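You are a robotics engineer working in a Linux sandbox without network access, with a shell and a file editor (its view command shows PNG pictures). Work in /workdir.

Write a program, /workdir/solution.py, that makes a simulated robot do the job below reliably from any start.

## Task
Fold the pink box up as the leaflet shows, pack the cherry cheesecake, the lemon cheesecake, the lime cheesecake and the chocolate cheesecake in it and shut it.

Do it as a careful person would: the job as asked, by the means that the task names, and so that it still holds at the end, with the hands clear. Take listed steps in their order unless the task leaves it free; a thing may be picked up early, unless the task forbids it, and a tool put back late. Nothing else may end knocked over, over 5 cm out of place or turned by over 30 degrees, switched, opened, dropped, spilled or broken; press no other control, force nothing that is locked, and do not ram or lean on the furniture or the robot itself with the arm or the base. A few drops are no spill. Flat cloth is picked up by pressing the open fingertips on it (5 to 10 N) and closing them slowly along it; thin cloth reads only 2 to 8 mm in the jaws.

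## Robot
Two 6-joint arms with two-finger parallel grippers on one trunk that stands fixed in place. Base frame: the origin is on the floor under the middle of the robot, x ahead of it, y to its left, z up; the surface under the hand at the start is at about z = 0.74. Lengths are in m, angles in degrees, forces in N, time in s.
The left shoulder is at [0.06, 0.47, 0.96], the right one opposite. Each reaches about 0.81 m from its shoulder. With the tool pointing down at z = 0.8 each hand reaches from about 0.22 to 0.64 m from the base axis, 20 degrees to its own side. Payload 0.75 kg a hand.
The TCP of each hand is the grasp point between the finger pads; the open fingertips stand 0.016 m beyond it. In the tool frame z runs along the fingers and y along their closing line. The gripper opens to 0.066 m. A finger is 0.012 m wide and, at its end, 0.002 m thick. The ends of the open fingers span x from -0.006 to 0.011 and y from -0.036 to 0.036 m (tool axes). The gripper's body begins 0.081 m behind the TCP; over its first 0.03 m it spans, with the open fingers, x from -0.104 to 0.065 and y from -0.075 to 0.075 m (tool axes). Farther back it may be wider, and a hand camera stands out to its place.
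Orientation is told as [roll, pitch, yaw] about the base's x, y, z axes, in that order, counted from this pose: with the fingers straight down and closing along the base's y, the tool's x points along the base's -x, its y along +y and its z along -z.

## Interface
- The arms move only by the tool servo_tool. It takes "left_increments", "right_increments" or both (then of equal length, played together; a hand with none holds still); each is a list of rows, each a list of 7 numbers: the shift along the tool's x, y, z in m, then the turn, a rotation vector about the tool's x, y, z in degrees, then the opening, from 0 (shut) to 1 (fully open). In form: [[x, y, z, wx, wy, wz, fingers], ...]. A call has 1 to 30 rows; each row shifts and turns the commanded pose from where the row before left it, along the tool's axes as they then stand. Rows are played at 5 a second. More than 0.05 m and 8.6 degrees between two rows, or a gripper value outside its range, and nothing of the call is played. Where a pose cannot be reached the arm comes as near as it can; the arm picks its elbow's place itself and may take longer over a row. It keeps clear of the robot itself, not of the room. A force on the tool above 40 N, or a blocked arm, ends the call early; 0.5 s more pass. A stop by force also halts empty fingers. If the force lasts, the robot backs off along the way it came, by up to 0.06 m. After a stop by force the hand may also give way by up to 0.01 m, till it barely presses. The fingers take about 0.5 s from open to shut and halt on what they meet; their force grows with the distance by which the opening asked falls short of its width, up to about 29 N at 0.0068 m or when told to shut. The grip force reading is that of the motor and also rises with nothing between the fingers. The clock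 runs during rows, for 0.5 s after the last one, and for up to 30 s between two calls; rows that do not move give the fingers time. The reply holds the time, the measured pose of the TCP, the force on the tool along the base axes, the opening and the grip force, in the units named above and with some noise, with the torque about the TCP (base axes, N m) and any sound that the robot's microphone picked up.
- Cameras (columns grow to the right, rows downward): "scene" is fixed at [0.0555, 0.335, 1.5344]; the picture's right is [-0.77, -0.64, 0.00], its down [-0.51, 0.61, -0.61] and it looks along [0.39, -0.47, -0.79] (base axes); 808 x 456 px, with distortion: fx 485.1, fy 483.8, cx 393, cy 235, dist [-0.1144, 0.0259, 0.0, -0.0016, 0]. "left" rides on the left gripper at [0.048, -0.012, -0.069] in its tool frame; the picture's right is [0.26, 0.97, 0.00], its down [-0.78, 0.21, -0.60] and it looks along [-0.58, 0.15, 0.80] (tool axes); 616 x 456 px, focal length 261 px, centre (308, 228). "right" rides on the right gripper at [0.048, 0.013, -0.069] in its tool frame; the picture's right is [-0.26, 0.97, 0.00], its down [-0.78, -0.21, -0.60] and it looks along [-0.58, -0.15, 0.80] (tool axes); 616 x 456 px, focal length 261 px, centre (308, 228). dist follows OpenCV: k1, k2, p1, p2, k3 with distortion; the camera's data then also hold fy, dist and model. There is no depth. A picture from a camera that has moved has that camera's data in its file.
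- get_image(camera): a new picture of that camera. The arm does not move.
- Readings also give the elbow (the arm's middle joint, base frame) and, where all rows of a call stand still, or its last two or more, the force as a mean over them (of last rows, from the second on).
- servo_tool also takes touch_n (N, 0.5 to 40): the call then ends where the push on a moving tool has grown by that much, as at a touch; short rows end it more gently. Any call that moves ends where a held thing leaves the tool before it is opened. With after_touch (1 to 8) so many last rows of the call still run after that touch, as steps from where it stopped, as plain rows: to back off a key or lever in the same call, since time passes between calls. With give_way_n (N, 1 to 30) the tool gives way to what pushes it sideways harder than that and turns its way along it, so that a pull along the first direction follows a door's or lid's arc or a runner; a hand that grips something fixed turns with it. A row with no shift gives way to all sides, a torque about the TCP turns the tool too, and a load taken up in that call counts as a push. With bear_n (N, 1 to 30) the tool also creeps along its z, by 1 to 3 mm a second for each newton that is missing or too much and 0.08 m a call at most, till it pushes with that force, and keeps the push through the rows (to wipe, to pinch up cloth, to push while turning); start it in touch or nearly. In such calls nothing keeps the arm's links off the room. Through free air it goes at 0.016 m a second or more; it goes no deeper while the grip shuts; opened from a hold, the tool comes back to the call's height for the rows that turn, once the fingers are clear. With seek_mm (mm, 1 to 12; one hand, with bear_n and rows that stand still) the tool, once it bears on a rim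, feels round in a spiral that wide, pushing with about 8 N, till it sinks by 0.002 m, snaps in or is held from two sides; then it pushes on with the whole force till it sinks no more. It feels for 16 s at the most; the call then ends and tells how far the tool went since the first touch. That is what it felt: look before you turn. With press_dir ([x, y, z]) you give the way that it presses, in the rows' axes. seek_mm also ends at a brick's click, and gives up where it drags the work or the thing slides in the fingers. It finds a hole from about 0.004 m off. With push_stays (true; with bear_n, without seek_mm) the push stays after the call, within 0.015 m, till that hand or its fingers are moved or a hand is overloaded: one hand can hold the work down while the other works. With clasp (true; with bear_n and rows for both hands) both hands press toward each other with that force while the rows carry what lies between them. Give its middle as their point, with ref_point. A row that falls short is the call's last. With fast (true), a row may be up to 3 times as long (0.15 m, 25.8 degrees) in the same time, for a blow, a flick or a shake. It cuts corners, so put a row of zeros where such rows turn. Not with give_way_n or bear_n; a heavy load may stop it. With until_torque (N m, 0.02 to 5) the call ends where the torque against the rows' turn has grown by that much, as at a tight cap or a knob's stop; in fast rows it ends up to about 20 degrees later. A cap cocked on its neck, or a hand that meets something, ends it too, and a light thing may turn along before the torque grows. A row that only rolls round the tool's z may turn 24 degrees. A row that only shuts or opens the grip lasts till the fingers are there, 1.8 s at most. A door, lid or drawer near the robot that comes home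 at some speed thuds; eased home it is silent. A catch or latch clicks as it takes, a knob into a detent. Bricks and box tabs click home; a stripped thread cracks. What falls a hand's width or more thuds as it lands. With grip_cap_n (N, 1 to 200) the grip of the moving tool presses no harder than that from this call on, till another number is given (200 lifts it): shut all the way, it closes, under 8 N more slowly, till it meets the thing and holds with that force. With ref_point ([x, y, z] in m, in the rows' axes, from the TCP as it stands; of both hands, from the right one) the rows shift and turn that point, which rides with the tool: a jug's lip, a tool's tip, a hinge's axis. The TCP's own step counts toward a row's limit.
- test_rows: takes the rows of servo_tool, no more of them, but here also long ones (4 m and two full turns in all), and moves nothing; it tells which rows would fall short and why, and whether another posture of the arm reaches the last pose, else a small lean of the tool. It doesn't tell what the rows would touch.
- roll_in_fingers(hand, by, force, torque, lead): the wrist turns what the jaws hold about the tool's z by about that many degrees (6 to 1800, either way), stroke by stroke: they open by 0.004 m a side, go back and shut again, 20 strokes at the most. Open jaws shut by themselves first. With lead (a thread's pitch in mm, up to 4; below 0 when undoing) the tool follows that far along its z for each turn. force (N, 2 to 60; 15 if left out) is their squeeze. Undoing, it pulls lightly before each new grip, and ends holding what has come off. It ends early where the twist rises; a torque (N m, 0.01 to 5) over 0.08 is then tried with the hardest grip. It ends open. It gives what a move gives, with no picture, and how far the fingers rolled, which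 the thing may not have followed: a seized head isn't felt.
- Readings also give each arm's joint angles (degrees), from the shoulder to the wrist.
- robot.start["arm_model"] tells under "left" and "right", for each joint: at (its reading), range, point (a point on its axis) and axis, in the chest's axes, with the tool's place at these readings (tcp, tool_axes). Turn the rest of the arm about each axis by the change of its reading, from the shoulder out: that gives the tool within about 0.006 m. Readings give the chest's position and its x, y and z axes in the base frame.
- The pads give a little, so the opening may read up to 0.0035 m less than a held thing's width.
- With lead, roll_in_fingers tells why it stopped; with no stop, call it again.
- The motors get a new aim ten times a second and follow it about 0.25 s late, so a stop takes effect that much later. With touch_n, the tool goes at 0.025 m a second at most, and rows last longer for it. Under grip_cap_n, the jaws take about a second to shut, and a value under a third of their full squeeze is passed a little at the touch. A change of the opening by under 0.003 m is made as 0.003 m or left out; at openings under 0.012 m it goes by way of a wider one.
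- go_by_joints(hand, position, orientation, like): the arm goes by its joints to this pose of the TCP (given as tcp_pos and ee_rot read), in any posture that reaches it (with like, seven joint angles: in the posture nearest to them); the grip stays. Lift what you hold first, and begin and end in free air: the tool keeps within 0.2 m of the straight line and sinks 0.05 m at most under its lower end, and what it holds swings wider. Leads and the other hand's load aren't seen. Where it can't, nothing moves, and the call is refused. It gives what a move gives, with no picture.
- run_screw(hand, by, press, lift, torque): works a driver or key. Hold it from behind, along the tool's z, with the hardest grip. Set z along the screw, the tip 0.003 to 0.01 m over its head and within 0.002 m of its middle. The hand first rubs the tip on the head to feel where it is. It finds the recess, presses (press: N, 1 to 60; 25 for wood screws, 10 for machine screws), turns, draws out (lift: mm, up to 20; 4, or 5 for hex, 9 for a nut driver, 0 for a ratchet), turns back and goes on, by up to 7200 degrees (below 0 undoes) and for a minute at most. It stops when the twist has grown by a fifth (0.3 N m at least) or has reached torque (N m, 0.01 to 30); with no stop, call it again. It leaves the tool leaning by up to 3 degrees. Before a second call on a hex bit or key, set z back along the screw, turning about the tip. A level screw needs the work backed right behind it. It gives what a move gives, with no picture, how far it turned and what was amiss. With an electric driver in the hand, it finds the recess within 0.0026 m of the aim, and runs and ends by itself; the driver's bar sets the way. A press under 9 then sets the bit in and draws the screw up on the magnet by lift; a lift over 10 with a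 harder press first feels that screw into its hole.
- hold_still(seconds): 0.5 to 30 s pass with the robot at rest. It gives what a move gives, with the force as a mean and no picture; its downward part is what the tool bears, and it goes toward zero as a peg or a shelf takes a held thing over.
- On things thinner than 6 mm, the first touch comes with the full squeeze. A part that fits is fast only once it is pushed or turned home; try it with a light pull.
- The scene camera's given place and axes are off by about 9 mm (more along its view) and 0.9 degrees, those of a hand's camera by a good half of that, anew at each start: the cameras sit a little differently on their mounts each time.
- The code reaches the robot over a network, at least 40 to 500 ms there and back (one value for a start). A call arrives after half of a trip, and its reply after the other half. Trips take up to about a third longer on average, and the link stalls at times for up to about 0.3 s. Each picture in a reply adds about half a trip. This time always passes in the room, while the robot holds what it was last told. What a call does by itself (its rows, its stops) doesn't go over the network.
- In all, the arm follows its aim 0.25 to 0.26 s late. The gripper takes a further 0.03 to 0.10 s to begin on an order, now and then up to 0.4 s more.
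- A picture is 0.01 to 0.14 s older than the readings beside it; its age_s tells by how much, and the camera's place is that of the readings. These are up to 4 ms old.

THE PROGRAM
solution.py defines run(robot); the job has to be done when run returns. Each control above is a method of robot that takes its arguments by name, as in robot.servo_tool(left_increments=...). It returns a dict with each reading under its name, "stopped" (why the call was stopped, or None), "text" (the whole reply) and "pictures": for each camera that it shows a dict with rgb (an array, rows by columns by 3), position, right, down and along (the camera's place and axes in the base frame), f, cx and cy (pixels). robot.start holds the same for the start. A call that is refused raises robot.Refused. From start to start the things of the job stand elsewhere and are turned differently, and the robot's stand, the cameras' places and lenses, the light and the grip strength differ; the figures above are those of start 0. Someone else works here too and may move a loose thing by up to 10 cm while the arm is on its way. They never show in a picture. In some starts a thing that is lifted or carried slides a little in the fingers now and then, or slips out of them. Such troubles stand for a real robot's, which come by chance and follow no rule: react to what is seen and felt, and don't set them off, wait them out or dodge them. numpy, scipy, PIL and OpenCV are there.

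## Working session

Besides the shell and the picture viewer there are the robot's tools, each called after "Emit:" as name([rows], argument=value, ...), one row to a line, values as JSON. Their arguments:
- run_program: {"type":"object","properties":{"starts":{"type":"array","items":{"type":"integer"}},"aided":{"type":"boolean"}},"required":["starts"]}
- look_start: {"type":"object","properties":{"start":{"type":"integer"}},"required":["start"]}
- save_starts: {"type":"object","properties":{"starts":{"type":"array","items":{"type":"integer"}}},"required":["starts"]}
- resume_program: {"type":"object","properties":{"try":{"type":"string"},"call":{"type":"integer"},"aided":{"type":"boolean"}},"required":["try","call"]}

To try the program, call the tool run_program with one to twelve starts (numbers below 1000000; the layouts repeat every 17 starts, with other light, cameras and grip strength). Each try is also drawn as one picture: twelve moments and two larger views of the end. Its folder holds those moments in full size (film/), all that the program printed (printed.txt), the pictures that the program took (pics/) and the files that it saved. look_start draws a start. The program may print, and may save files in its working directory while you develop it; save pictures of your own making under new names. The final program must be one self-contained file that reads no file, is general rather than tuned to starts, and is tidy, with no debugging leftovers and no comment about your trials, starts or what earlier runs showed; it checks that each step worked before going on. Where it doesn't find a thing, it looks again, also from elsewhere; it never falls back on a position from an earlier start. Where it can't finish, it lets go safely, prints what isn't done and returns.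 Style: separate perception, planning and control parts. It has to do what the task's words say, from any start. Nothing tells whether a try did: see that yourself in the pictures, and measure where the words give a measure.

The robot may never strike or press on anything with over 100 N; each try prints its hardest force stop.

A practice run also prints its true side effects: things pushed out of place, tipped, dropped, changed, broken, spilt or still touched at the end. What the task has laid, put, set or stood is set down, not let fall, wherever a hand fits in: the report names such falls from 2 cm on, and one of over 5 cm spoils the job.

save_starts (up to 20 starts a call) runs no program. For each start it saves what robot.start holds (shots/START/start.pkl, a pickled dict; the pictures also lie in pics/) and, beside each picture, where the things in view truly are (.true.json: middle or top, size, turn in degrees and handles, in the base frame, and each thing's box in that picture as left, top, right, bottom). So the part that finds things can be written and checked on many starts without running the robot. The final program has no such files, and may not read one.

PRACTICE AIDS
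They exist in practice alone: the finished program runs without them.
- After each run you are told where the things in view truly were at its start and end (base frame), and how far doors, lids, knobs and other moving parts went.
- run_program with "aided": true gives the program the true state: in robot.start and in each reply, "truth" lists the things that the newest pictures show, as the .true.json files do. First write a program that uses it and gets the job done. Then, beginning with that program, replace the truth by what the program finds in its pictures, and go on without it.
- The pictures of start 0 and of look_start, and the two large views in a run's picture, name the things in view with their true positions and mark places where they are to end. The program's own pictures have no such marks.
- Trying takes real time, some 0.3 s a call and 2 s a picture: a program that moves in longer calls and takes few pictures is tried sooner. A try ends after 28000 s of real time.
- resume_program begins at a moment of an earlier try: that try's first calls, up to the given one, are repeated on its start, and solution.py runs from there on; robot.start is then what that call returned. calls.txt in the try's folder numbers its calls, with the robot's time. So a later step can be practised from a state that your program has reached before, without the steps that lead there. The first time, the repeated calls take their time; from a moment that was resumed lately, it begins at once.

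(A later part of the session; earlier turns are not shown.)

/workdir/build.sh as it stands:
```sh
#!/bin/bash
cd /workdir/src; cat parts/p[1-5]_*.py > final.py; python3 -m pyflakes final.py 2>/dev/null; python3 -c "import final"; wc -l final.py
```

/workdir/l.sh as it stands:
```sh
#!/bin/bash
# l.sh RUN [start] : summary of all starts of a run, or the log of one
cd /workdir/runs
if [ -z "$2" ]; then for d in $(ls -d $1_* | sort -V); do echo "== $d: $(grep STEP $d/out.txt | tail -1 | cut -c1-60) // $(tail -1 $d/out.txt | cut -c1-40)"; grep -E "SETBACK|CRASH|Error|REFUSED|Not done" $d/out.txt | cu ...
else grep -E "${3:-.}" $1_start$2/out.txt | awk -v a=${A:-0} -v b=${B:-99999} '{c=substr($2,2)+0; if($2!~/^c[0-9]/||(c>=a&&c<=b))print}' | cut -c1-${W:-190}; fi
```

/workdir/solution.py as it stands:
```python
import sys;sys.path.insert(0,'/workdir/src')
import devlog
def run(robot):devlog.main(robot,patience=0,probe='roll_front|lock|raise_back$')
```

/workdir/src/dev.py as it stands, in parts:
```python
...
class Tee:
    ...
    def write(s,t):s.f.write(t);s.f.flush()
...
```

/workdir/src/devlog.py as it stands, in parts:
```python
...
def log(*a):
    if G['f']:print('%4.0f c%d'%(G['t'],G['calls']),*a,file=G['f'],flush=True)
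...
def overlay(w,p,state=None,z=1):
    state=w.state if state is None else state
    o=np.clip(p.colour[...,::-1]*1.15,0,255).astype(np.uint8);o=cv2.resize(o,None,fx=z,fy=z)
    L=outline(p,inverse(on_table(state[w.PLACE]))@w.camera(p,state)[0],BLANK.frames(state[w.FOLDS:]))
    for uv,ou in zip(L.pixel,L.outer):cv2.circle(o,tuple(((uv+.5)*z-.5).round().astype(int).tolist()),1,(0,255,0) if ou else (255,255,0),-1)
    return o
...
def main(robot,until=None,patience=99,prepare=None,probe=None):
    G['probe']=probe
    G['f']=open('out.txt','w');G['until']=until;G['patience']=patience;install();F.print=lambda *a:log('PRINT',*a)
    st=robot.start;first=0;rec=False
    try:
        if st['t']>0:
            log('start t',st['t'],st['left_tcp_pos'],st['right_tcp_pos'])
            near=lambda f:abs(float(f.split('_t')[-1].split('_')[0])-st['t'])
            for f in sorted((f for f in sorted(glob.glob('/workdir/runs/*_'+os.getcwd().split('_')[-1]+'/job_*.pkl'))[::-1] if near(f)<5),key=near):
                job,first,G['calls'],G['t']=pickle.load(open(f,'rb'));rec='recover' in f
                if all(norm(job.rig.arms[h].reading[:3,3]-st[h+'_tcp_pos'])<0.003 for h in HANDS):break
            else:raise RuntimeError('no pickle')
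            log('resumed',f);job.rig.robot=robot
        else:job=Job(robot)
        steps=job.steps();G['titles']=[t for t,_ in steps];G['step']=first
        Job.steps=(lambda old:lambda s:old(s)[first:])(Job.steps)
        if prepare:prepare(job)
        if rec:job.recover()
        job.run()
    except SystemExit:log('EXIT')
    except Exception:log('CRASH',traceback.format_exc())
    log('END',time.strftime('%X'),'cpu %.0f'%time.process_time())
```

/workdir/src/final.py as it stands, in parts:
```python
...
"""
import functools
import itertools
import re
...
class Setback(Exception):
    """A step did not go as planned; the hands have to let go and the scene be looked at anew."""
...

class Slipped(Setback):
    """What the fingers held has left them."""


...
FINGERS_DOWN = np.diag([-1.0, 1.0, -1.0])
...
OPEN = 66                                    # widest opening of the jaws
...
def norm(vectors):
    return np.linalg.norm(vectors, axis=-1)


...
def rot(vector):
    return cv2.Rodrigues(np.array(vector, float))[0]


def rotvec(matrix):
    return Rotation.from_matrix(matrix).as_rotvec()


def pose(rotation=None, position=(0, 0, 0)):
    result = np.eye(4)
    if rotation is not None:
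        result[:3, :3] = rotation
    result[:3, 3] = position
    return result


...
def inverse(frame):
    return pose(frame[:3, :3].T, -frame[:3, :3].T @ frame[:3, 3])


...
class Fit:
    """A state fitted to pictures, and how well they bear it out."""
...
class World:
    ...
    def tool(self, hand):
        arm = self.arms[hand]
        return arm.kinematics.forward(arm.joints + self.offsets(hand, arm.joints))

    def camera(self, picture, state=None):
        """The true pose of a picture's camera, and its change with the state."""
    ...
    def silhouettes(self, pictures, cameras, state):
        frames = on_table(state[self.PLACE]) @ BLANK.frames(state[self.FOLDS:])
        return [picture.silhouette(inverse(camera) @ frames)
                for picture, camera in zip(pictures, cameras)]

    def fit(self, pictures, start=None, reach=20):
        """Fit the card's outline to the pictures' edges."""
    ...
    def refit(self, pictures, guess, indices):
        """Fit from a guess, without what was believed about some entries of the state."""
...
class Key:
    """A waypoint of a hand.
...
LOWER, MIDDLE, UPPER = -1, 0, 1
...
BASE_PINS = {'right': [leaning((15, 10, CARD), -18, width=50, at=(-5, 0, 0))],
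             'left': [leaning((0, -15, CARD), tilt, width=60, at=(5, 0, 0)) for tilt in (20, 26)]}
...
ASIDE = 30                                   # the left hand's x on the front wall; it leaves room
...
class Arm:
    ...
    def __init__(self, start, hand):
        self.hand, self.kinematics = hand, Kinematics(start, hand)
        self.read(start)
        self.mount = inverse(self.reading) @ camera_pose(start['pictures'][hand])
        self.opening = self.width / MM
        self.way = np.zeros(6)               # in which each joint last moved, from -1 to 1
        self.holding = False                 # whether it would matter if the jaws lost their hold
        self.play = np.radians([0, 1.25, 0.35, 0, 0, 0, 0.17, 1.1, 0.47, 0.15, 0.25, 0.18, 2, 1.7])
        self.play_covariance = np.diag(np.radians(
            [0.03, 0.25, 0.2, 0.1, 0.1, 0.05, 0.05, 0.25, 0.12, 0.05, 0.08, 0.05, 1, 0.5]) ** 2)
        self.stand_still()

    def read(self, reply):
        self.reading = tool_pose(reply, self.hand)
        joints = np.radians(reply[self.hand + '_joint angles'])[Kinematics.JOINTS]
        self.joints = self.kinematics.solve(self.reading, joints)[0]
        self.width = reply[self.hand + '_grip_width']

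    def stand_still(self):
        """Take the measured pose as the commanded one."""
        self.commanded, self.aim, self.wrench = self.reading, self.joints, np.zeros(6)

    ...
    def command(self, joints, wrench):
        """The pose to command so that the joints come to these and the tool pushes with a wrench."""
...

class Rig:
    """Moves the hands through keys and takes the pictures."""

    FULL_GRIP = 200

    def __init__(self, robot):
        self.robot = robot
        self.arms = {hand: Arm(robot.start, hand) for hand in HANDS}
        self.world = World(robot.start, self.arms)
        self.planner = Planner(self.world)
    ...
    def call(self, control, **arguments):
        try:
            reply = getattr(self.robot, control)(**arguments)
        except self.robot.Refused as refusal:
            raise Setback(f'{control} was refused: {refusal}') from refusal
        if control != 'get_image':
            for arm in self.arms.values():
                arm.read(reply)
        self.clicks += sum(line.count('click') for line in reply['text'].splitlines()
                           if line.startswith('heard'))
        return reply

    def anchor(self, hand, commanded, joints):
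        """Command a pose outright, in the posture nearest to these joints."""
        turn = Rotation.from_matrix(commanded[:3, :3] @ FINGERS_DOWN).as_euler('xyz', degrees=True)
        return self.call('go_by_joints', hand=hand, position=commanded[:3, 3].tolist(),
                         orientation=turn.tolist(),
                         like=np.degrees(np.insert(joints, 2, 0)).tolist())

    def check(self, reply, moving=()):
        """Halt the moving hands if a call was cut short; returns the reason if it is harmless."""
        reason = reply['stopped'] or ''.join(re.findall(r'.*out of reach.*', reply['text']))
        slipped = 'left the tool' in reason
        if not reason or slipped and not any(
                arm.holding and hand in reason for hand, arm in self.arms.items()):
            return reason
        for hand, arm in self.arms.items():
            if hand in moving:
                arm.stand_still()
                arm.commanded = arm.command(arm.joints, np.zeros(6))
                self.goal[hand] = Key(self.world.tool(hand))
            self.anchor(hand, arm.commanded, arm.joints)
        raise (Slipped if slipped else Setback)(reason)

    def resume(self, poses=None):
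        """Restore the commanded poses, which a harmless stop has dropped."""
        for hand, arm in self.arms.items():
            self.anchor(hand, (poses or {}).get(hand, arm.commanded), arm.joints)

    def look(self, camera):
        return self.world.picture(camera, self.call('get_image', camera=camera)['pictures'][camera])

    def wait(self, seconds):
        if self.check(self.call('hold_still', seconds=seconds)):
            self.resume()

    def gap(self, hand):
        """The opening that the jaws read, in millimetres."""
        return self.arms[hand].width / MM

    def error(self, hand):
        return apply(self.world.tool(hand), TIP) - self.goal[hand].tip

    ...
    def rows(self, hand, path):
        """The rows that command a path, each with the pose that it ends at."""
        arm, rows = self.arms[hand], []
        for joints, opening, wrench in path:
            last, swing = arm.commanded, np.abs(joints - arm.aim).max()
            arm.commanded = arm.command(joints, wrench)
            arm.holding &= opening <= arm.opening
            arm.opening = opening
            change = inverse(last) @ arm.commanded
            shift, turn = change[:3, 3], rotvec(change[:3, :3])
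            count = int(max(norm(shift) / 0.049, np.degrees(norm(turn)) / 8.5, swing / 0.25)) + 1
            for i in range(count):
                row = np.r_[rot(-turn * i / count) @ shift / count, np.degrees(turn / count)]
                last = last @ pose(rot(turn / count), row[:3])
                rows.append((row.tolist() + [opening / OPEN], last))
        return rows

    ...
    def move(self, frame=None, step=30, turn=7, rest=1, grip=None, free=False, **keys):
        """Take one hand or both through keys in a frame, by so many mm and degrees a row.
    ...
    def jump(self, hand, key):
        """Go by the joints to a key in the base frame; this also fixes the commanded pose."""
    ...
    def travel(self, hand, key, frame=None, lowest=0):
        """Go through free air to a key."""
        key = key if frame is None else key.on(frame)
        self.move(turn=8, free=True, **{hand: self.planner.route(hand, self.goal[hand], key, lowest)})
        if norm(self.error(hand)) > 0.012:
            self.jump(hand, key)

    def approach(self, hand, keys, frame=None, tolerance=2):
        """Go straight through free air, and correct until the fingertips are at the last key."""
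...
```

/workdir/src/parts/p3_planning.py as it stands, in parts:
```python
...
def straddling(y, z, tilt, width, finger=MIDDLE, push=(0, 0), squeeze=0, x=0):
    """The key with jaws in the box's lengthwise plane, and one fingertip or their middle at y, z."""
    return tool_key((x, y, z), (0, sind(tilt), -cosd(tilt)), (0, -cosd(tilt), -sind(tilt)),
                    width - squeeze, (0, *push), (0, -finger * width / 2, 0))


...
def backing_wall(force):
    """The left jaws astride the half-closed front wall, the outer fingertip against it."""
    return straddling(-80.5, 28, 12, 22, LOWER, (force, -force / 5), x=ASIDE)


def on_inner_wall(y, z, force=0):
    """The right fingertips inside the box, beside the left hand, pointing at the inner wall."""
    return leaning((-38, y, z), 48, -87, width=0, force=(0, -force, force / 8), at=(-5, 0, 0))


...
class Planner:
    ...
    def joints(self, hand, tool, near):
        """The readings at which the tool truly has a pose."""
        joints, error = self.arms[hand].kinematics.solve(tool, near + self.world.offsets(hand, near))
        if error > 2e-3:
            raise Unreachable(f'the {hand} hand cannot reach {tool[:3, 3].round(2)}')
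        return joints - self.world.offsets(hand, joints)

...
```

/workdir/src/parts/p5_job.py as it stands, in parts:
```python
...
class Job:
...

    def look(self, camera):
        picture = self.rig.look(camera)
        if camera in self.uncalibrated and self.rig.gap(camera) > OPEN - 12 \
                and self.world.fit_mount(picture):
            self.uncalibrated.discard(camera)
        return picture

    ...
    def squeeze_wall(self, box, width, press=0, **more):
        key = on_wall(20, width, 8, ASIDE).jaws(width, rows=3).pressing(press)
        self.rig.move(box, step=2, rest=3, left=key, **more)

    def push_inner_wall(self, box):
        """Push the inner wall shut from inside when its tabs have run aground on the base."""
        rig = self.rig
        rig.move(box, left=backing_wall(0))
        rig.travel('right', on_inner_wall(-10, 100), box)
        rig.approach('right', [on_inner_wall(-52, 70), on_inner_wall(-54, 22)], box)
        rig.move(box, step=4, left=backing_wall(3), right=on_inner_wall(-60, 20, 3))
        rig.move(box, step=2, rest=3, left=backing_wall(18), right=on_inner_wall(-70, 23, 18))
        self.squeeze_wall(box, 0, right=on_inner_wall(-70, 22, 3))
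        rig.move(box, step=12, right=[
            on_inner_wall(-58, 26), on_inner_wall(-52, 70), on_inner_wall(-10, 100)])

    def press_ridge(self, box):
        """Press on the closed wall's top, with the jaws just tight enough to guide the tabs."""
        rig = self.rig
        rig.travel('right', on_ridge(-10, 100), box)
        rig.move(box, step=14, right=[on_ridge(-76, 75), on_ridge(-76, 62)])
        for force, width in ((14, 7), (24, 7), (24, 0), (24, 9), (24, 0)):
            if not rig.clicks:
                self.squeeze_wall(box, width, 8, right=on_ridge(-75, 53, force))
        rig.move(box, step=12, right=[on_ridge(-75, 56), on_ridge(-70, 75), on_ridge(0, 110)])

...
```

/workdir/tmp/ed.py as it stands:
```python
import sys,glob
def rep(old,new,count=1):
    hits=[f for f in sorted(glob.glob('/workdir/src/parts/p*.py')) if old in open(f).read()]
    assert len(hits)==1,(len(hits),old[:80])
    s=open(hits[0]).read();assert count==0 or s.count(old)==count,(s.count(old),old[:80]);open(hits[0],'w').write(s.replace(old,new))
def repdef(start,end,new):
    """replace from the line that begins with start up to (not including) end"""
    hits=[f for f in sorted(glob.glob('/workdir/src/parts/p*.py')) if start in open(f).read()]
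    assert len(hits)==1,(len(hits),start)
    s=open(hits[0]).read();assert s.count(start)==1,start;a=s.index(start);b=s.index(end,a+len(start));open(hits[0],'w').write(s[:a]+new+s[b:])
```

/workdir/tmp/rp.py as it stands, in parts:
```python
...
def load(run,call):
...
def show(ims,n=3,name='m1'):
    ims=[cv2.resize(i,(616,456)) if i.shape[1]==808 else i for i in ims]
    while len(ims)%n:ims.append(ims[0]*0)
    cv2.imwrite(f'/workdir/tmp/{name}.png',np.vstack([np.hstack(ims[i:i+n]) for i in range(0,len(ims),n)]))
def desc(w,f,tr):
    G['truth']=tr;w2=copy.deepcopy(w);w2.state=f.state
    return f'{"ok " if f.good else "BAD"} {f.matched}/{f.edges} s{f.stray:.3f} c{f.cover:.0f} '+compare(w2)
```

```bash
cd /workdir; cat > tmp/e1.py <<'EOF'
from ed import *
rep('''        self.holding = False                 # whether it would matter if the jaws lost their hold
''','''        self.holding = False                 # whether it would matter if the jaws lost their hold
        self.adrift = False                  # whether the commanded pose is only roughly known
''')
repdef('    def anchor(self','    def look(self, camera):\n        return self.world','''    def anchor(self, hand, commanded, joints):
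        """Command a pose outright, in the posture nearest to these joints."""
        turn = Rotation.from_matrix(commanded[:3, :3] @ FINGERS_DOWN).as_euler('xyz', degrees=True)
        reply = self.call('go_by_joints', hand=hand, position=commanded[:3, 3].tolist(),
                          orientation=turn.tolist(),
                          like=np.degrees(np.insert(joints, 2, 0)).tolist())
        self.arms[hand].adrift = False
        return reply

    def check(self, reply, moving=()):
        """Halt the moving hands if a call was cut short; returns the reason if it is harmless."""
        reason = reply['stopped'] or ''.join(re.findall(r'.*out of reach.*', reply['text']))
        slipped = 'left the tool' in reason
        if not reason or slipped and not any(
                arm.holding and hand in reason for hand, arm in self.arms.items()):
            return reason
        for hand in moving:
            arm = self.arms[hand]
            arm.stand_still()
            arm.commanded = arm.command(arm.joints, np.zeros(6))
            self.goal[hand] = Key(self.world.tool(hand))
        self.resume()
        raise (Slipped if slipped else Setback)(reason)

    def resume(self, poses=None):
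        """Restore the commanded poses, for which a stop has put the measured ones."""
        measured = {hand: arm.reading for hand, arm in self.arms.items()}
        for hand, arm in self.arms.items():
            commanded = (poses or {}).get(hand, arm.commanded)
            try:
                self.anchor(hand, commanded, arm.joints)
            except Setback:
                arm.adrift = True
                self.call('servo_tool', **{hand + '_increments': [
                    row + [arm.opening / OPEN] for row, _ in split(measured[hand], commanded)]})

''')
rep('''            change = inverse(last) @ arm.commanded
            shift, turn = change[:3, 3], rotvec(change[:3, :3])
            count = int(max(norm(shift) / 0.049, np.degrees(norm(turn)) / 8.5, swing / 0.25)) + 1
            for i in range(count):
                row = np.r_[rot(-turn * i / count) @ shift / count, np.degrees(turn / count)]
                last = last @ pose(rot(turn / count), row[:3])
                rows.append((row.tolist() + [opening / OPEN], last))
''','''            rows += [(row + [opening / OPEN], end)
                     for row, end in split(last, arm.commanded, swing / 0.25)]
''')
rep('''class Rig:
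''','''def split(start, end, least=0):
    """The shifts and turns of the rows from one pose to another, each with the pose it ends at."""
    change, rows = inverse(start) @ end, []
    shift, turn = change[:3, 3], rotvec(change[:3, :3])
    count = int(max(norm(shift) / 0.049, np.degrees(norm(turn)) / 8.5, least)) + 1
    for i in range(count):
        row = np.r_[rot(-turn * i / count) @ shift / count, np.degrees(turn / count)]
        start = start @ pose(rot(turn / count), row[:3])
        rows.append((row.tolist(), start))
    return rows


class Rig:
''')
rep('''        if norm(self.error(hand)) > 0.012:
            self.jump(hand, key)''','''        if norm(self.error(hand)) > 0.012 or self.arms[hand].adrift:
            with contextlib.suppress(Refusal):
                self.jump(hand, key)''')
rep("import functools\n","import contextlib\nimport functools\n")
rep('''class Slipped(Setback):''','''class Refusal(Setback):
    """The robot did not take a call, and nothing has moved."""


class Slipped(Setback):''')
rep("raise Setback(f'{control} was refused","raise Refusal(f'{control} was refused")
rep('''            except Setback:
                arm.adrift = True''','''            except Refusal:
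                arm.adrift = True''')
rep("straddling(-80.5, 28, 12, 22, LOWER, (force, -force / 5), x=ASIDE)","straddling(-80.5, 22, 11, 26, LOWER, (force, -4), x=ASIDE)")
repdef('    def push_inner_wall(','    def press_ridge','''    def push_inner_wall(self, box):
        """Push the inner wall shut from inside when its tabs have run aground on the base."""
        rig = self.rig
        rig.travel('right', on_inner_wall(-10, 100), box)
        rig.approach('right', [on_inner_wall(-50, 70), on_inner_wall(-52, 22)], box)
        rig.move(box, step=3, right=on_inner_wall(-58, 20))
        rig.move(box, step=2, left=replace(backing_wall(5), rows=3), right=on_inner_wall(-61, 20, 5))
        rig.move(box, step=2, rest=3, left=backing_wall(18), right=on_inner_wall(-70, 23, 18))
        self.squeeze_wall(box, 0, right=on_inner_wall(-70, 22, 3))
        rig.move(box, step=12, right=[
            on_inner_wall(-58, 26), on_inner_wall(-52, 70), on_inner_wall(-10, 100)])

''')
EOF
cd tmp; python3 e1.py; cd ..; ./build.sh
python3 - <<'EOF'
s=open('/workdir/src/devlog.py').read()
s=s.replace("log('resumed',f);","[a.__dict__.setdefault(k,False) for a in job.rig.arms.values() for k in('adrift','holding')];log('resumed',f);")
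s=s.replace("        if prepare:prepare(job)\n","        for h,k in list(job.pins.items()):\n            if h=='right':job.pins[h]=BASE_PINS['right'][0]\n        if prepare:prepare(job)\n")
open('/workdir/src/devlog.py','w').write(s)
EOF
sed -i "s/probe='[^']*'/probe='push_inner|press_ridge|squeeze|raise_back\$'/" solution.py
```

```text
2517 final.py
```

Emit:
resume_program(try="051_start4", call=307, aided=true)

```text
start 4: the program ran to its end; ended at 803 s after 100 calls; force stops 0; side effects: cake box is still touched; picture: runs/055_start4/film.png
truly, at the start (base frame, m): pink box middle [0.416, -0.178, 0.741], turned -168.0 degrees; cherry cheesecake middle [0.618, 0.057, 0.762], turned 82.0 degrees; pink box inside top [0.417, -0.18, 0.743], turned -168.0 degrees; lemon cheesecake middle [0.539, 0.069, 0.762], turned 132.0 degrees; lime cheesecake middle [0.459, 0.08, 0.762], turned -178.0 degrees; chocolate cheesecake middle [0.38, 0.091, 0.762], turned -128.0 degrees; pink box right side middle [0.313, -0.2, 0.741], turned to -0.0 degrees (shut 90.0, open 0.0); pink box inner wall middle [0.383, -0.022, 0.741], turned to 0.0 degrees (shut 90.0, open 0.0); pink box right back ear middle [0.334, -0.301, 0.741], turned to 0.0 degrees (shut 90.0, open 0.0); cake board middle [0.499, 0.074, 0.745], turned 82.0 degrees; pink box back wall middle [0.438, -0.279, 0.741], turned to -0.0 degrees (shut 90.0, open 0.0); pink box wall top middle [0.389, -0.049, 0.741], turned to -0.0 degrees (shut 90.0, open 0.0); pink box right front ear middle [0.291, -0.097, 0.741], turned to -0.0 degrees (shut 90.0, open 0.0); pink box front wall middle [0.395, -0.076, 0.741], turned to -0.0 degrees (shut 90.0, open 0.0); pink box left side middle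 [0.52, -0.156, 0.741], turned to -0.0 degrees (shut 90.0, open 0.0); pink box right lid wing middle [0.365, -0.399, 0.741], turned to 0.0 degrees (shut 90.0, open 0.0)
truly, at the end (base frame, m): pink box middle [0.328, -0.116, 0.741], turned -167.0 degrees; cherry cheesecake middle [0.618, 0.057, 0.762], turned 82.0 degrees; pink box inside top [0.328, -0.118, 0.743], turned -167.0 degrees; lemon cheesecake middle [0.539, 0.069, 0.762], turned 132.0 degrees; lime cheesecake middle [0.459, 0.08, 0.762], turned -178.0 degrees; chocolate cheesecake middle [0.38, 0.091, 0.762], turned -128.0 degrees; pink box inner wall middle [0.312, -0.046, 0.768], turned to 104.1 degrees (shut 90.0, open 0.0); pink box lid flap middle [0.381, -0.351, 0.886], turned to -4.0 degrees (shut 90.0, open 0.0); pink box front wall middle [0.31, -0.039, 0.766], turned to 89.6 degrees (shut 90.0, open 0.0); pink box wall top middle [0.311, -0.042, 0.791], turned to 74.8 degrees (shut 90.0, open 0.0); pink box right side middle [0.248, -0.134, 0.766], turned to 89.6 degrees (shut 90.0, open 0.0); pink box left front ear middle [0.362, -0.031, 0.766], turned to 89.6 degrees (shut 90.0, open 0.0); pink box left side middle [0.408, -0.098, 0.766], turned to 89.2 degrees (shut 90.0, open 0.0); pink box right back ear middle [0.292, -0.202, 0.766], turned to 90.3 degrees (shut 90.0, open 0.0); pink box left back ear middle [0.398, -0.178, 0.766], turned to 89.5 degrees (shut 90.0, open 0.0); pink box back wall middle [0.35, -0.213, 0.756], turned to 36.3 degrees (shut 90.0, open 0.0)
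truly, parts that move: pink box right side turns from 90 (shut) to 0 (open) degrees: -0 at the start, -0 to 89.7 on the way, 89.6 at the end; pink box inner wall turns from 90 (shut) to 0 (open) degrees: 0 at the start, 0 to 134 on the way, 104.1 at the end; pink box right back ear turns from 90 (shut) to 0 (open) degrees: 0 at the start, 0 to 90.5 on the way, 90.3 at the end; pink box back wall turns from 90 (shut) to 0 (open) degrees: -0 at the start, -2 to 90.5 on the way, 36.3 at the end; pink box wall top turns from 90 (shut) to 0 (open) degrees: -0 at the start, -0 to 81 on the way, 74.8 at the end; pink box right front ear turns from 90 (shut) to 0 (open) degrees: -0 at the start, -0 to 90.1 on the way, 89.6 at the end; pink box front wall turns from 90 (shut) to 0 (open) degrees: -0 at the start, -0 to 90.6 on the way, 89.6 at the end; pink box left side turns from 90 (shut) to 0 (open) degrees: -0 at the start, -0 to 89.4 on the way, 89.2 at the end
```

```bash
cd /workdir; W=150 ./l.sh 055 4 | sed 's/roll_front.//' | grep -v "travel"
```

```text
   0 c0 start t 578.8 [0.3578, -0.0578, 0.9299] [0.3657, -0.2045, 0.757]
 579 c307 resumed /workdir/runs/051_start4/job_c0307_t578.7_step.pkl
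 579 c307 STEP roll the inner wall over the ears 08:11:50 cpu 1
 583 c309   see glance l ok 74/89 s0.000 c1557 0.2s E[364 -195 183] sR83 sL84 bR90 bL89 fR88 fL85 F37 I24 | T[368 -194 184] OFF I20 T4
 585 c310     m approach l tip [28 -162 53] err [-2 0 -1] F [3 -6 2] w49.5 sq0
 586 c311     m approach l tip [29 -162 53] err [-1 1 -1] F [-3 4 -3] w49.5 sq0
 593 c312     m l tip [31 -65 46] err [1 2 1] F [2 -5 6] w56.9 sq1
 595 c313     m l tip [32 -120 70] err [2 0 -0] F [-4 7 -3] w56.4 sq0
 599 c314     m l tip [30 -76 41] err [-0 1 0] F [2 -4 6] w54.0 sq2
 601 c315     m l tip [29 -71 24] err [-1 -2 0] F [4 -12 11] w23.9 sq4
 604 c316     m release r tip [0 4 92] err [1 -1 2] F [0 -1 -4] w50.1 sq0
 604 c316   station ['lock'] [360 -119 183] 36 0.1s
 607 c317     m draw_in l tip [33 -147 25] err [3 2 3] F [-4 9 -1] w15.9 sq8
 609 c318     m lock.squeeze_wall l tip [32 -75 24] err [2 1 4] F [5 -10 6] w12.5 sq18
 609 c319       probe sR89 sL89 bR90 bL89 fR90 F91 T42 I127
 620 c322     m lock.press_ridge r tip [-40 -84 65] err [0 1 -1] F [4 3 2] w0.0 sq17
 620 c323       probe sR90 sL89 bR90 bL89 fR90 F91 T58 I121
 623 c324     m lock.press_ridge.squeeze_wall l tip [30 -75 20] err [0 1 0] F [1 -4 9] w9.0 sq6
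 623 c324     m lock.press_ridge.squeeze_wall r tip [-40 -85 59] err [-0 -1 2] F [1 0 16] w0.0 sq17
 623 c325       probe sR90 sL89 bR90 bL89 fR90 F90 T70 I110
 625 c326   ! press_ridge.squeeze_wall.play heard: click, click
 625 c326     m lock.press_ridge.squeeze_wall l tip [30 -75 19] err [0 1 -1] F [1 -1 7] w9.1 sq7
 625 c326     m lock.press_ridge.squeeze_wall r tip [-40 -85 58] err [-0 -1 1] F [0 -0 25] w0.0 sq17
 625 c327       probe sR90 sL89 bR90 bL89 fR90 F90 T81 I100
 628 c328     m lock.press_ridge r tip [-43 -8 114] err [-3 1 -0] F [-5 -2 -5] w0.0 sq18
 628 c329       probe sR90 sL89 bR90 bL89 fR90 F90 T81 I99
 630 c330     m lock l tip [31 -76 81] err [1 0 1] F [-0 0 -3] w28.1 sq0
 642 c334   see inspect l ok 254/258 s0.000 c1750 0.5s E[360 -124 183] sR91 sL90 bR90 bL90 fR90 fL90 F90 T77 I102 | T[363 -123 184]
 642 c334 STEP raise the back wall 08:13:46 cpu 4
 644 c336   see raise_back.inspect r ok 182/183 s0.000 c1980 0.1s E[358 -126 183] sR90 sL90 bR90 bL90 fR90 fL90 F90 T77 I102 | T[363 -123 184]
 646 c338   see raise_back.grip_front.inspect l ok 261/263 s0.000 c1789 0.3s E[358 -127 183] sR91 sL91 bR90 bL90 fR90 fL90 F90 T77 I102 | T[363 -123 1
 650 c340   see raise_back.grip_front.glance l ok 9/9 s0.000 c4150 0.1s E[359 -126 183] sR91 sL91 bR90 bL90 fR90 fL90 F90 T77 I102 | T[363 -123 184]
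 652 c341     m raise_back.grip_front.approach l tip [3 -78 17] err [3 -3 -5] F [-0 -0 1] w36.0 sq0
 653 c342     m raise_back.grip_front.approach l tip [1 -76 21] err [1 -0 -1] F [5 -11 1] w36.0 sq0
 655 c343     m grip_front.grasp.set_jaws l tip [-0 -75 21] err [-0 1 -1] F [-2 3 4] w8.7 sq22
 660 c345     m raise_back l tip [1 -87 20] err [1 -0 -2] F [-4 5 -4] w8.7 sq22
 660 c346       probe sR90 sL89 bR90 bL89 F90 T79 I101
 662 c347     m raise_back r tip [0 262 134] err [0 -1 -0] F [-1 1 3] w0.0 sq17
 662 c348       probe sR90 sL89 bL89 F90 T79 I101
 664 c349     m raise_back l tip [-0 -76 21] err [-0 -0 -1] F [6 -11 2] w8.5 sq22
 664 c349     m raise_back r tip [-1 244 136] err [-1 1 -1] F [-1 0 2] w0.0 sq16
 664 c350       probe sR90 sL89 bL89 F90 T79 I101 L12 P3
 667 c351     m raise_back r tip [-1 57 211] err [-1 -0 -2] F [4 2 0] w0.0 sq17
 667 c352       probe sR90 sL89 F90 T79 I101 B83 L11
 672 c353     m raise_back r tip [-2 -5 190] err [-2 -0 -2] F [4 3 1] w0.0 sq17
 672 c354       probe sR90 sL89 F90 T79 I101 B90 L27
 676 c355     m raise_back r tip [0 309 222] err [0 -2 1] F [0 1 -3] w0.0 sq17
 676 c356       probe sR90 sL89 bR90 bL90 F90 T78 I103 B43
 679 c357     m raise_back l tip [2 -77 81] err [2 -1 -1] F [1 -2 -4] w30.6 sq0
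 679 c358       probe sR90 sL89 bR90 bL90 F90 T76 I103 B36
 680 c360   see raise_back.inspect r ok 148/153 s0.000 c1464 0.6s E[360 -131 183] sR90 sL91 bR91 bL90 fR90 fL90 F90 T77 I102 B37 L8 | T[364 -127 184]
 680 c360 STEP fold the wings and the flap 08:14:43 cpu 6
 686 c362   see fold_wings.pin.glance l ok 130/140 s0.000 c8342 0.2s E[360 -131 183] sR89 sL89 bR90 bL89 fR90 fL90 F90 T77 I102 B37 L9 | T[364 -127 18
 688 c363     m fold_wings.pin.approach l tip [3 -10 12] err [3 1 -2] F [1 -1 2] w60.1 sq0
 689 c364     m fold_wings.pin.approach l tip [2 -10 12] err [2 0 -2] F [1 -3 0] w60.1 sq0
 690 c365     m fold_wings.pin.approach l tip [0 -11 12] err [0 -0 -2] F [-4 6 -1] w60.1 sq0
 692 c366     m fold_wings.pin l tip [-0 -11 6] err [-0 -1 1] F [1 -2 18] w60.1 sq0
 696 c368   see fold_wings.twist.glance r ok 136/165 s0.000 c898 0.2s E[360 -131 183] sR89 sL89 bR91 bL90 fR90 fL90 F91 T77 I102 B37 L9 | T[364 -128 1
 698 c369     m fold_wings.twist.approach r tip [111 201 113] err [2 0 -2] F [4 1 1] w25.7 sq0
 699 c370     m fold_wings.twist.approach r tip [109 202 113] err [0 1 -2] F [2 -1 1] w25.7 sq0
 700 c371     m twist.grasp.set_jaws r tip [110 201 114] err [1 0 -1] F [-1 -3 -0] w2.0 sq22
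 708 c373     m fold_wings.twist r tip [46 195 122] err [-1 1 -0] F [3 2 2] w3.1 sq22
 724 c375     m fold_wings.twist r tip [74 190 180] err [1 0 -0] F [-0 -1 -3] w20.0 sq0
 726 c377   see fold_wings.inspect r ok 154/157 s0.000 c1448 1.0s E[361 -133 183] sR89 sL89 bR91 bL90 fR90 fL90 wR93 F91 T77 I102 B37 L7 | T[364 -128 
 726 c377   station ('wings',) [325 -118 192] 13 2.1s
 732 c378     m fold_wings.bring_box.release l tip [-1 -14 90] err [-1 -1 -1] F [1 -1 -3] w60.1 sq0
 735 c380   see slide_by_front.grip_front.inspect l ok 251/269 s0.000 c2346 0.2s E[360 -133 183] sR90 sL90 bR91 bL90 fR90 fL90 wR93 F90 T76 I102 B38 L
 739 c382   see slide_by_front.grip_front.glance l ok 13/16 s0.000 c4302 0.1s E[360 -133 183] sR90 sL90 bR91 bL91 fR90 fL90 wR93 F90 T76 I102 B38 L7 |
 741 c383     m slide_by_front.grip_front.approach l tip [-1 -76 23] err [-1 -1 1] F [-0 -0 2] w36.0 sq0
 745 c384     m grip_front.grasp.set_jaws l tip [-1 -78 19] err [-1 -2 -3] F [-1 3 7] w9.9 sq9
 747 c385     m fold_wings.bring_box.slide_by_front l tip [46 -92 21] err [0 0 -1] F [-3 9 -2] w9.7 sq9
 749 c386     m fold_wings.bring_box.slide_by_front l tip [2 -76 91] err [2 -0 -1] F [-0 -1 -2] w35.7 sq0
 754 c388   see bring_box.slide_by_front.inspect l ok 247/266 s0.000 c2320 0.2s E[324 -121 192] sR91 sL90 bR91 bL91 fR90 fL90 wR94 F91 T76 I102 B38 L7
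 756 c390   see fold_wings.pin.glance l ok 147/167 s0.001 c8781 0.2s E[324 -121 192] sR90 sL90 bR91 bL90 fR90 fL90 wR94 F91 T76 I102 B38 L7 | T[327 -1
 758 c391     m fold_wings.pin.approach l tip [1 -10 15] err [1 0 1] F [-0 1 1] w59.7 sq0
 760 c392     m fold_wings.pin l tip [1 -11 5] err [1 -1 0] F [0 0 18] w59.7 sq0
 765 c394   see fold_wings.twist.glance r ok 191/246 s0.001 c1123 0.2s E[326 -120 192] sR91 sL90 bR92 bL90 fR90 fL90 wR94 F91 T76 I102 B38 L7 | T[328 
 766 c395     m fold_wings.twist.approach r tip [-110 201 116] err [-1 -1 2] F [-9 1 -3] w25.7 sq0
 768 c396     m fold_wings.twist.approach r tip [-108 201 112] err [1 -1 -2] F [1 0 -0] w25.7 sq0
 768 c397     m fold_wings.twist.approach r tip [-108 201 112] err [1 -1 -2] F [2 -0 -0] w25.7 sq0
 770 c398     m fold_wings.twist.approach r tip [-110 202 115] err [-1 -0 1] F [8 -0 1] w25.7 sq0
 771 c399     m twist.grasp.set_jaws r tip [-110 202 116] err [-1 0 1] F [9 -1 0] w2.0 sq22
 779 c401     m fold_wings.twist r tip [-49 197 121] err [-2 2 0] F [-2 1 3] w2.7 sq22
 795 c403     m fold_wings.twist r tip [-74 192 181] err [-1 -0 1] F [-0 -0 -3] w20.0 sq0
 798 c405   see fold_wings.inspect r ok 118/121 s0.000 c1371 1.0s E[326 -121 192] sR90 sL90 bR92 bL90 fR90 fL90 wR93 wL95 F91 T76 I102 B38 L5 P-4 | T[
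 803 c407   see fold_wings.twist.glance r BAD 106/123 s0.056 c619 0.3s E[326 -121 192] sR90 sL90 bR92 bL90 fR90 fL90 wR93 wL95 F91 T76 I102 B38 L5 P-4
 803 c407 SETBACK fold the wings and the flap : the box is not as it was last seen @ fold_wings:2376 twist:2205 glance:1926
 803 c407 PRINT fold the wings and the flap: the box is not as it was last seen
 803 c407 EXIT
 803 c407 END 08:17:33 cpu 16
```

```bash
cd /workdir; ls runs | tail -3; python3 tmp/mv.py 1 2 055_4:407,405 051_4:227,225 2>&1 | tail -2; cat tmp/mv.py
```

```text
053_start4
054_start0
055_start4
[ WARN:0@0.020] global loadsave.cpp:275 findDecoder imread_('/workdir/runs/051_start4/v0225.jpg'): can't open/read file: check file path/integrity
import sys,glob,cv2,numpy as np
# mv.py scale cols run_start:call,call ...
sc=float(sys.argv[1]);n=int(sys.argv[2]);ims=[]
for a in sys.argv[3:]:
    r,cs=a.split(':');r=r.replace('_','_start')
    for c in cs.split(','):
        fs=[f'/workdir/runs/{r}/v{int(c):04d}.jpg'] if '-' not in c else [f for f in sorted(glob.glob(f'/workdir/runs/{r}/v*.jpg')) if int(c.split('-')[0])<=int(f[-8:-4])<=int(c.split('-')[1])]
        for f in fs:
            im=cv2.imread(f)
            if im is None:im=cv2.imread(glob.glob(f'/workdir/runs/{r}/pics/{int(c):03d}_*.png')[0])
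            im=cv2.resize(im,(616,456)) if im.shape[1]!=616 else im
            ims.append(cv2.resize(im,None,fx=sc,fy=sc,interpolation=cv2.INTER_AREA if sc<1 else cv2.INTER_CUBIC))
while len(ims)%n:ims.append(ims[0]*0)
cv2.imwrite('/workdir/tmp/m1.png',np.vstack([np.hstack(ims[i:i+n]) for i in range(0,len(ims),n)]))
```

View /workdir/tmp/m1.png

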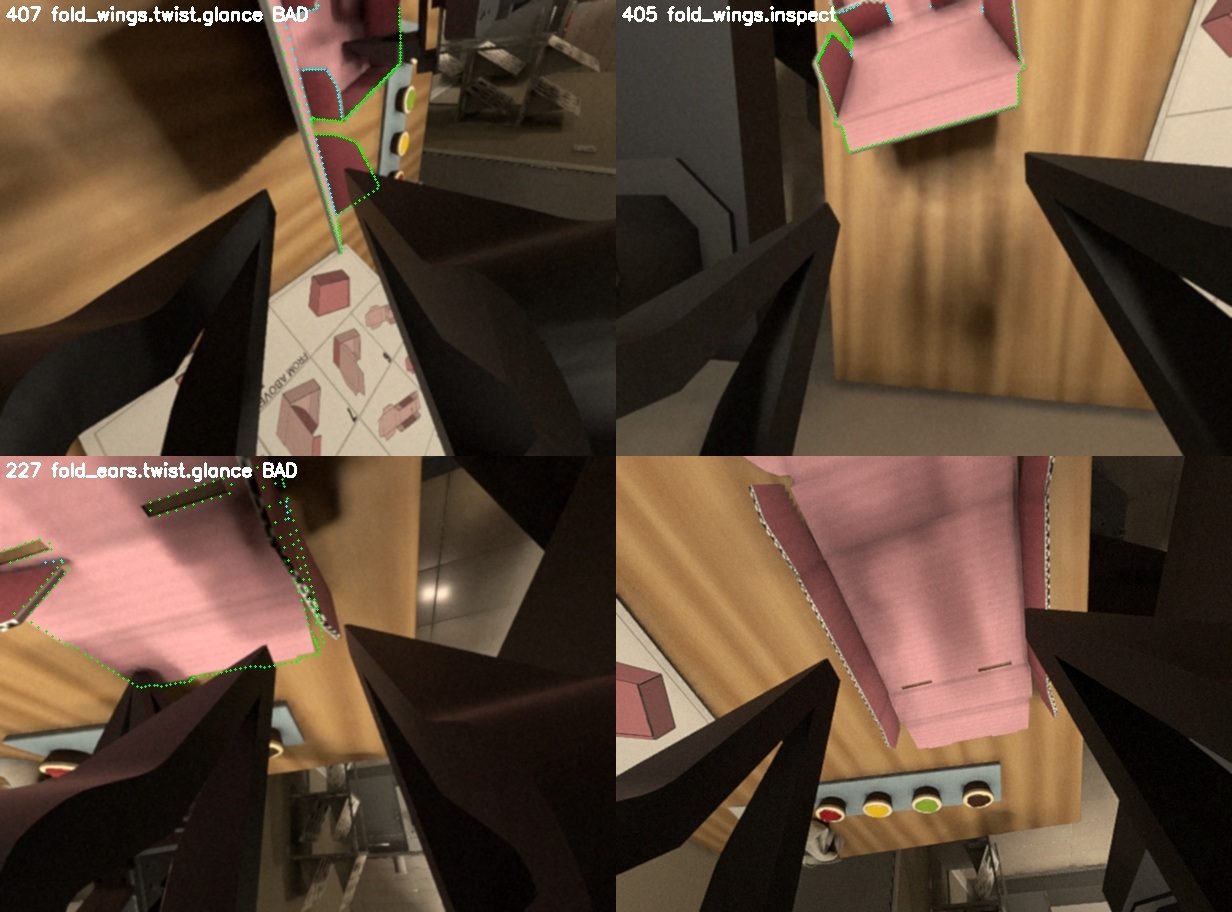

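```bash
cd /workdir/tmp; cat > r5.py <<'EOF'
from rp import *
w,pics,a,k,tr=load('051_4',227)
print(desc(w,Fit(w.state,w.covariance,0,0,0,0),tr));print(np.degrees(np.sqrt(np.diag(w.covariance)[w.FOLDS:])).round(1))
f=w.fit(pics);print(desc(w,f,tr))
ims=[overlay(w,pics[0]),overlay(w,pics[0],f.state)]
standing = w.FOLDS + np.flatnonzero(w.folds > np.radians(5))
f=w.refit(pics,w.state,[*w.PLACE,*standing]);print(desc(w,f,tr))
w,pics,a,k,tr=load('055_4',407)
f=w.fit(pics);print(desc(w,f,tr))
p=pics[0];m=w.silhouettes(pics,[w.camera(p,f.state)[0]],f.state)[0]
e=np.uint8(np.dstack([p.evidence<-.5,p.evidence>.5,cv2.erode(m,None)>0])*255)
ims.append(cv2.resize(e,(616,456),interpolation=cv2.INTER_NEAREST));show([cv2.resize(i,None,fx=.7,fy=.7) for i in ims],3)
EOF
python3 r5.py; A=200 B=227 W=170 ../l.sh 051 4 'see'
```

```text
BAD 0/0 s0.000 c0 E[348 -201 176] sR87 sL84 bR90 bL89 fL88 | T[350 -200 176] OFF fR-13 fL84
[0.  0.4 0.5 0.5 0.4 0.5 0.5 2.5 0.4 4.1 0.5 1.5 2.  3.5 0.6]
BAD 57/121 s0.006 c3394 E[346 -199 175] sR86 sL84 bR90 bL89 fL85 | T[350 -200 176] OFF fR-13
BAD 52/124 s0.005 c3401 E[345 -199 175] sR86 sL87 bR90 bL89 fL86 | T[350 -200 176] OFF fR-13
BAD 103/122 s0.058 c604 E[326 -121 192] sR90 sL89 bR92 bL90 fR90 fL90 wR93 wL95 F91 T76 I102 B38 L6 P-5 | T[328 -116 193]
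 335 c200   see fold_ears.twist.glance r ok 73/110 s0.003 c4743 0.2s E[351 -201 177] sR87 sL82 | T[354 -198 177] OFF fL-6 fR-13 bL-6
 359 c207   see fold_ears.twist.glance r ok 76/99 s0.003 c4812 0.2s E[350 -200 176] sR87 sL84 fL90 | T[353 -200 177] OFF bL-6 fR-13 fL84
 382 c215   see fold_ears.pin.glance l ok 130/175 s0.002 c4246 0.2s E[349 -201 176] sR87 sL84 bL89 fL88 | T[352 -199 177] OFF fL84 bR-13
 390 c219   see fold_ears.twist.glance r ok 47/83 s0.014 c4352 0.1s E[348 -201 176] sR87 sL84 bL89 fL88 | T[352 -200 177] OFF bR-13 fL84
 414 c227   see fold_ears.twist.glance r BAD 52/124 s0.005 c3401 0.2s E[348 -201 176] sR87 sL84 bR90 bL89 fL88 | T[350 -200 176] OFF fR-13 fL84
 414 c227 SETBACK fold the four ears : the box is not as it was last seen @ fold_ears:2191 twist:2168 glance:1889
 414 c227 PRINT fold the four ears: the box is not as it was last seen
```

View /workdir/tmp/m1.png

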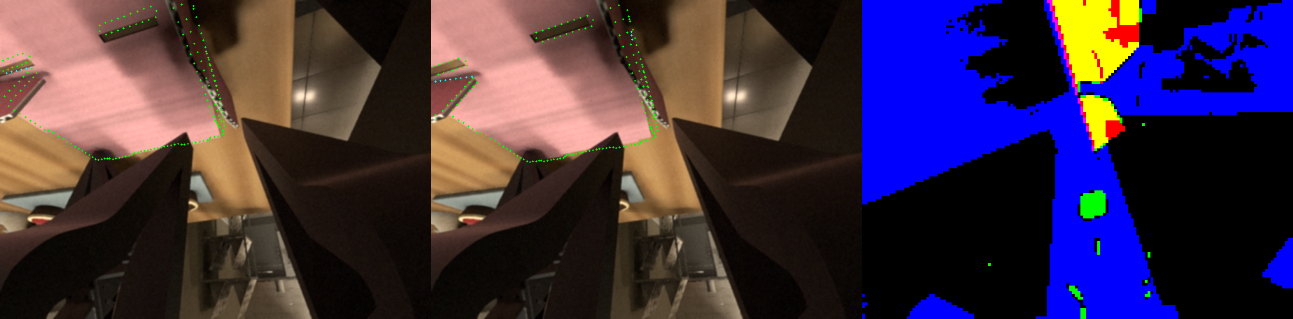

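```bash
cd /workdir; ls; wc -l src/parts/*.py; cat solution.py; cat build.sh; ls runs | tail -20
```

```text
build.sh
l.sh
o.sh
pics
runs
shots
solution.py
src
start0
tmp
   347 src/parts/p1_models.py
   617 src/parts/p2_perception.py
   623 src/parts/p3_planning.py
   270 src/parts/p4_control.py
   660 src/parts/p5_job.py
  2517 total
import sys;sys.path.insert(0,'/workdir/src')
import devlog
def run(robot):devlog.main(robot,patience=0,probe='push_inner|press_ridge|squeeze|raise_back$')
#!/bin/bash
cd /workdir/src; cat parts/p[1-5]_*.py > final.py; python3 -m pyflakes final.py 2>/dev/null; python3 -c "import final"; wc -l final.py
048_start5
049_start0
049_start10
049_start12
049_start15
049_start4
049_start5
050_start4
051_start0
051_start10
051_start12
051_start15
051_start2
051_start4
051_start5
051_start8
052_start0
053_start4
054_start0
055_start4
```

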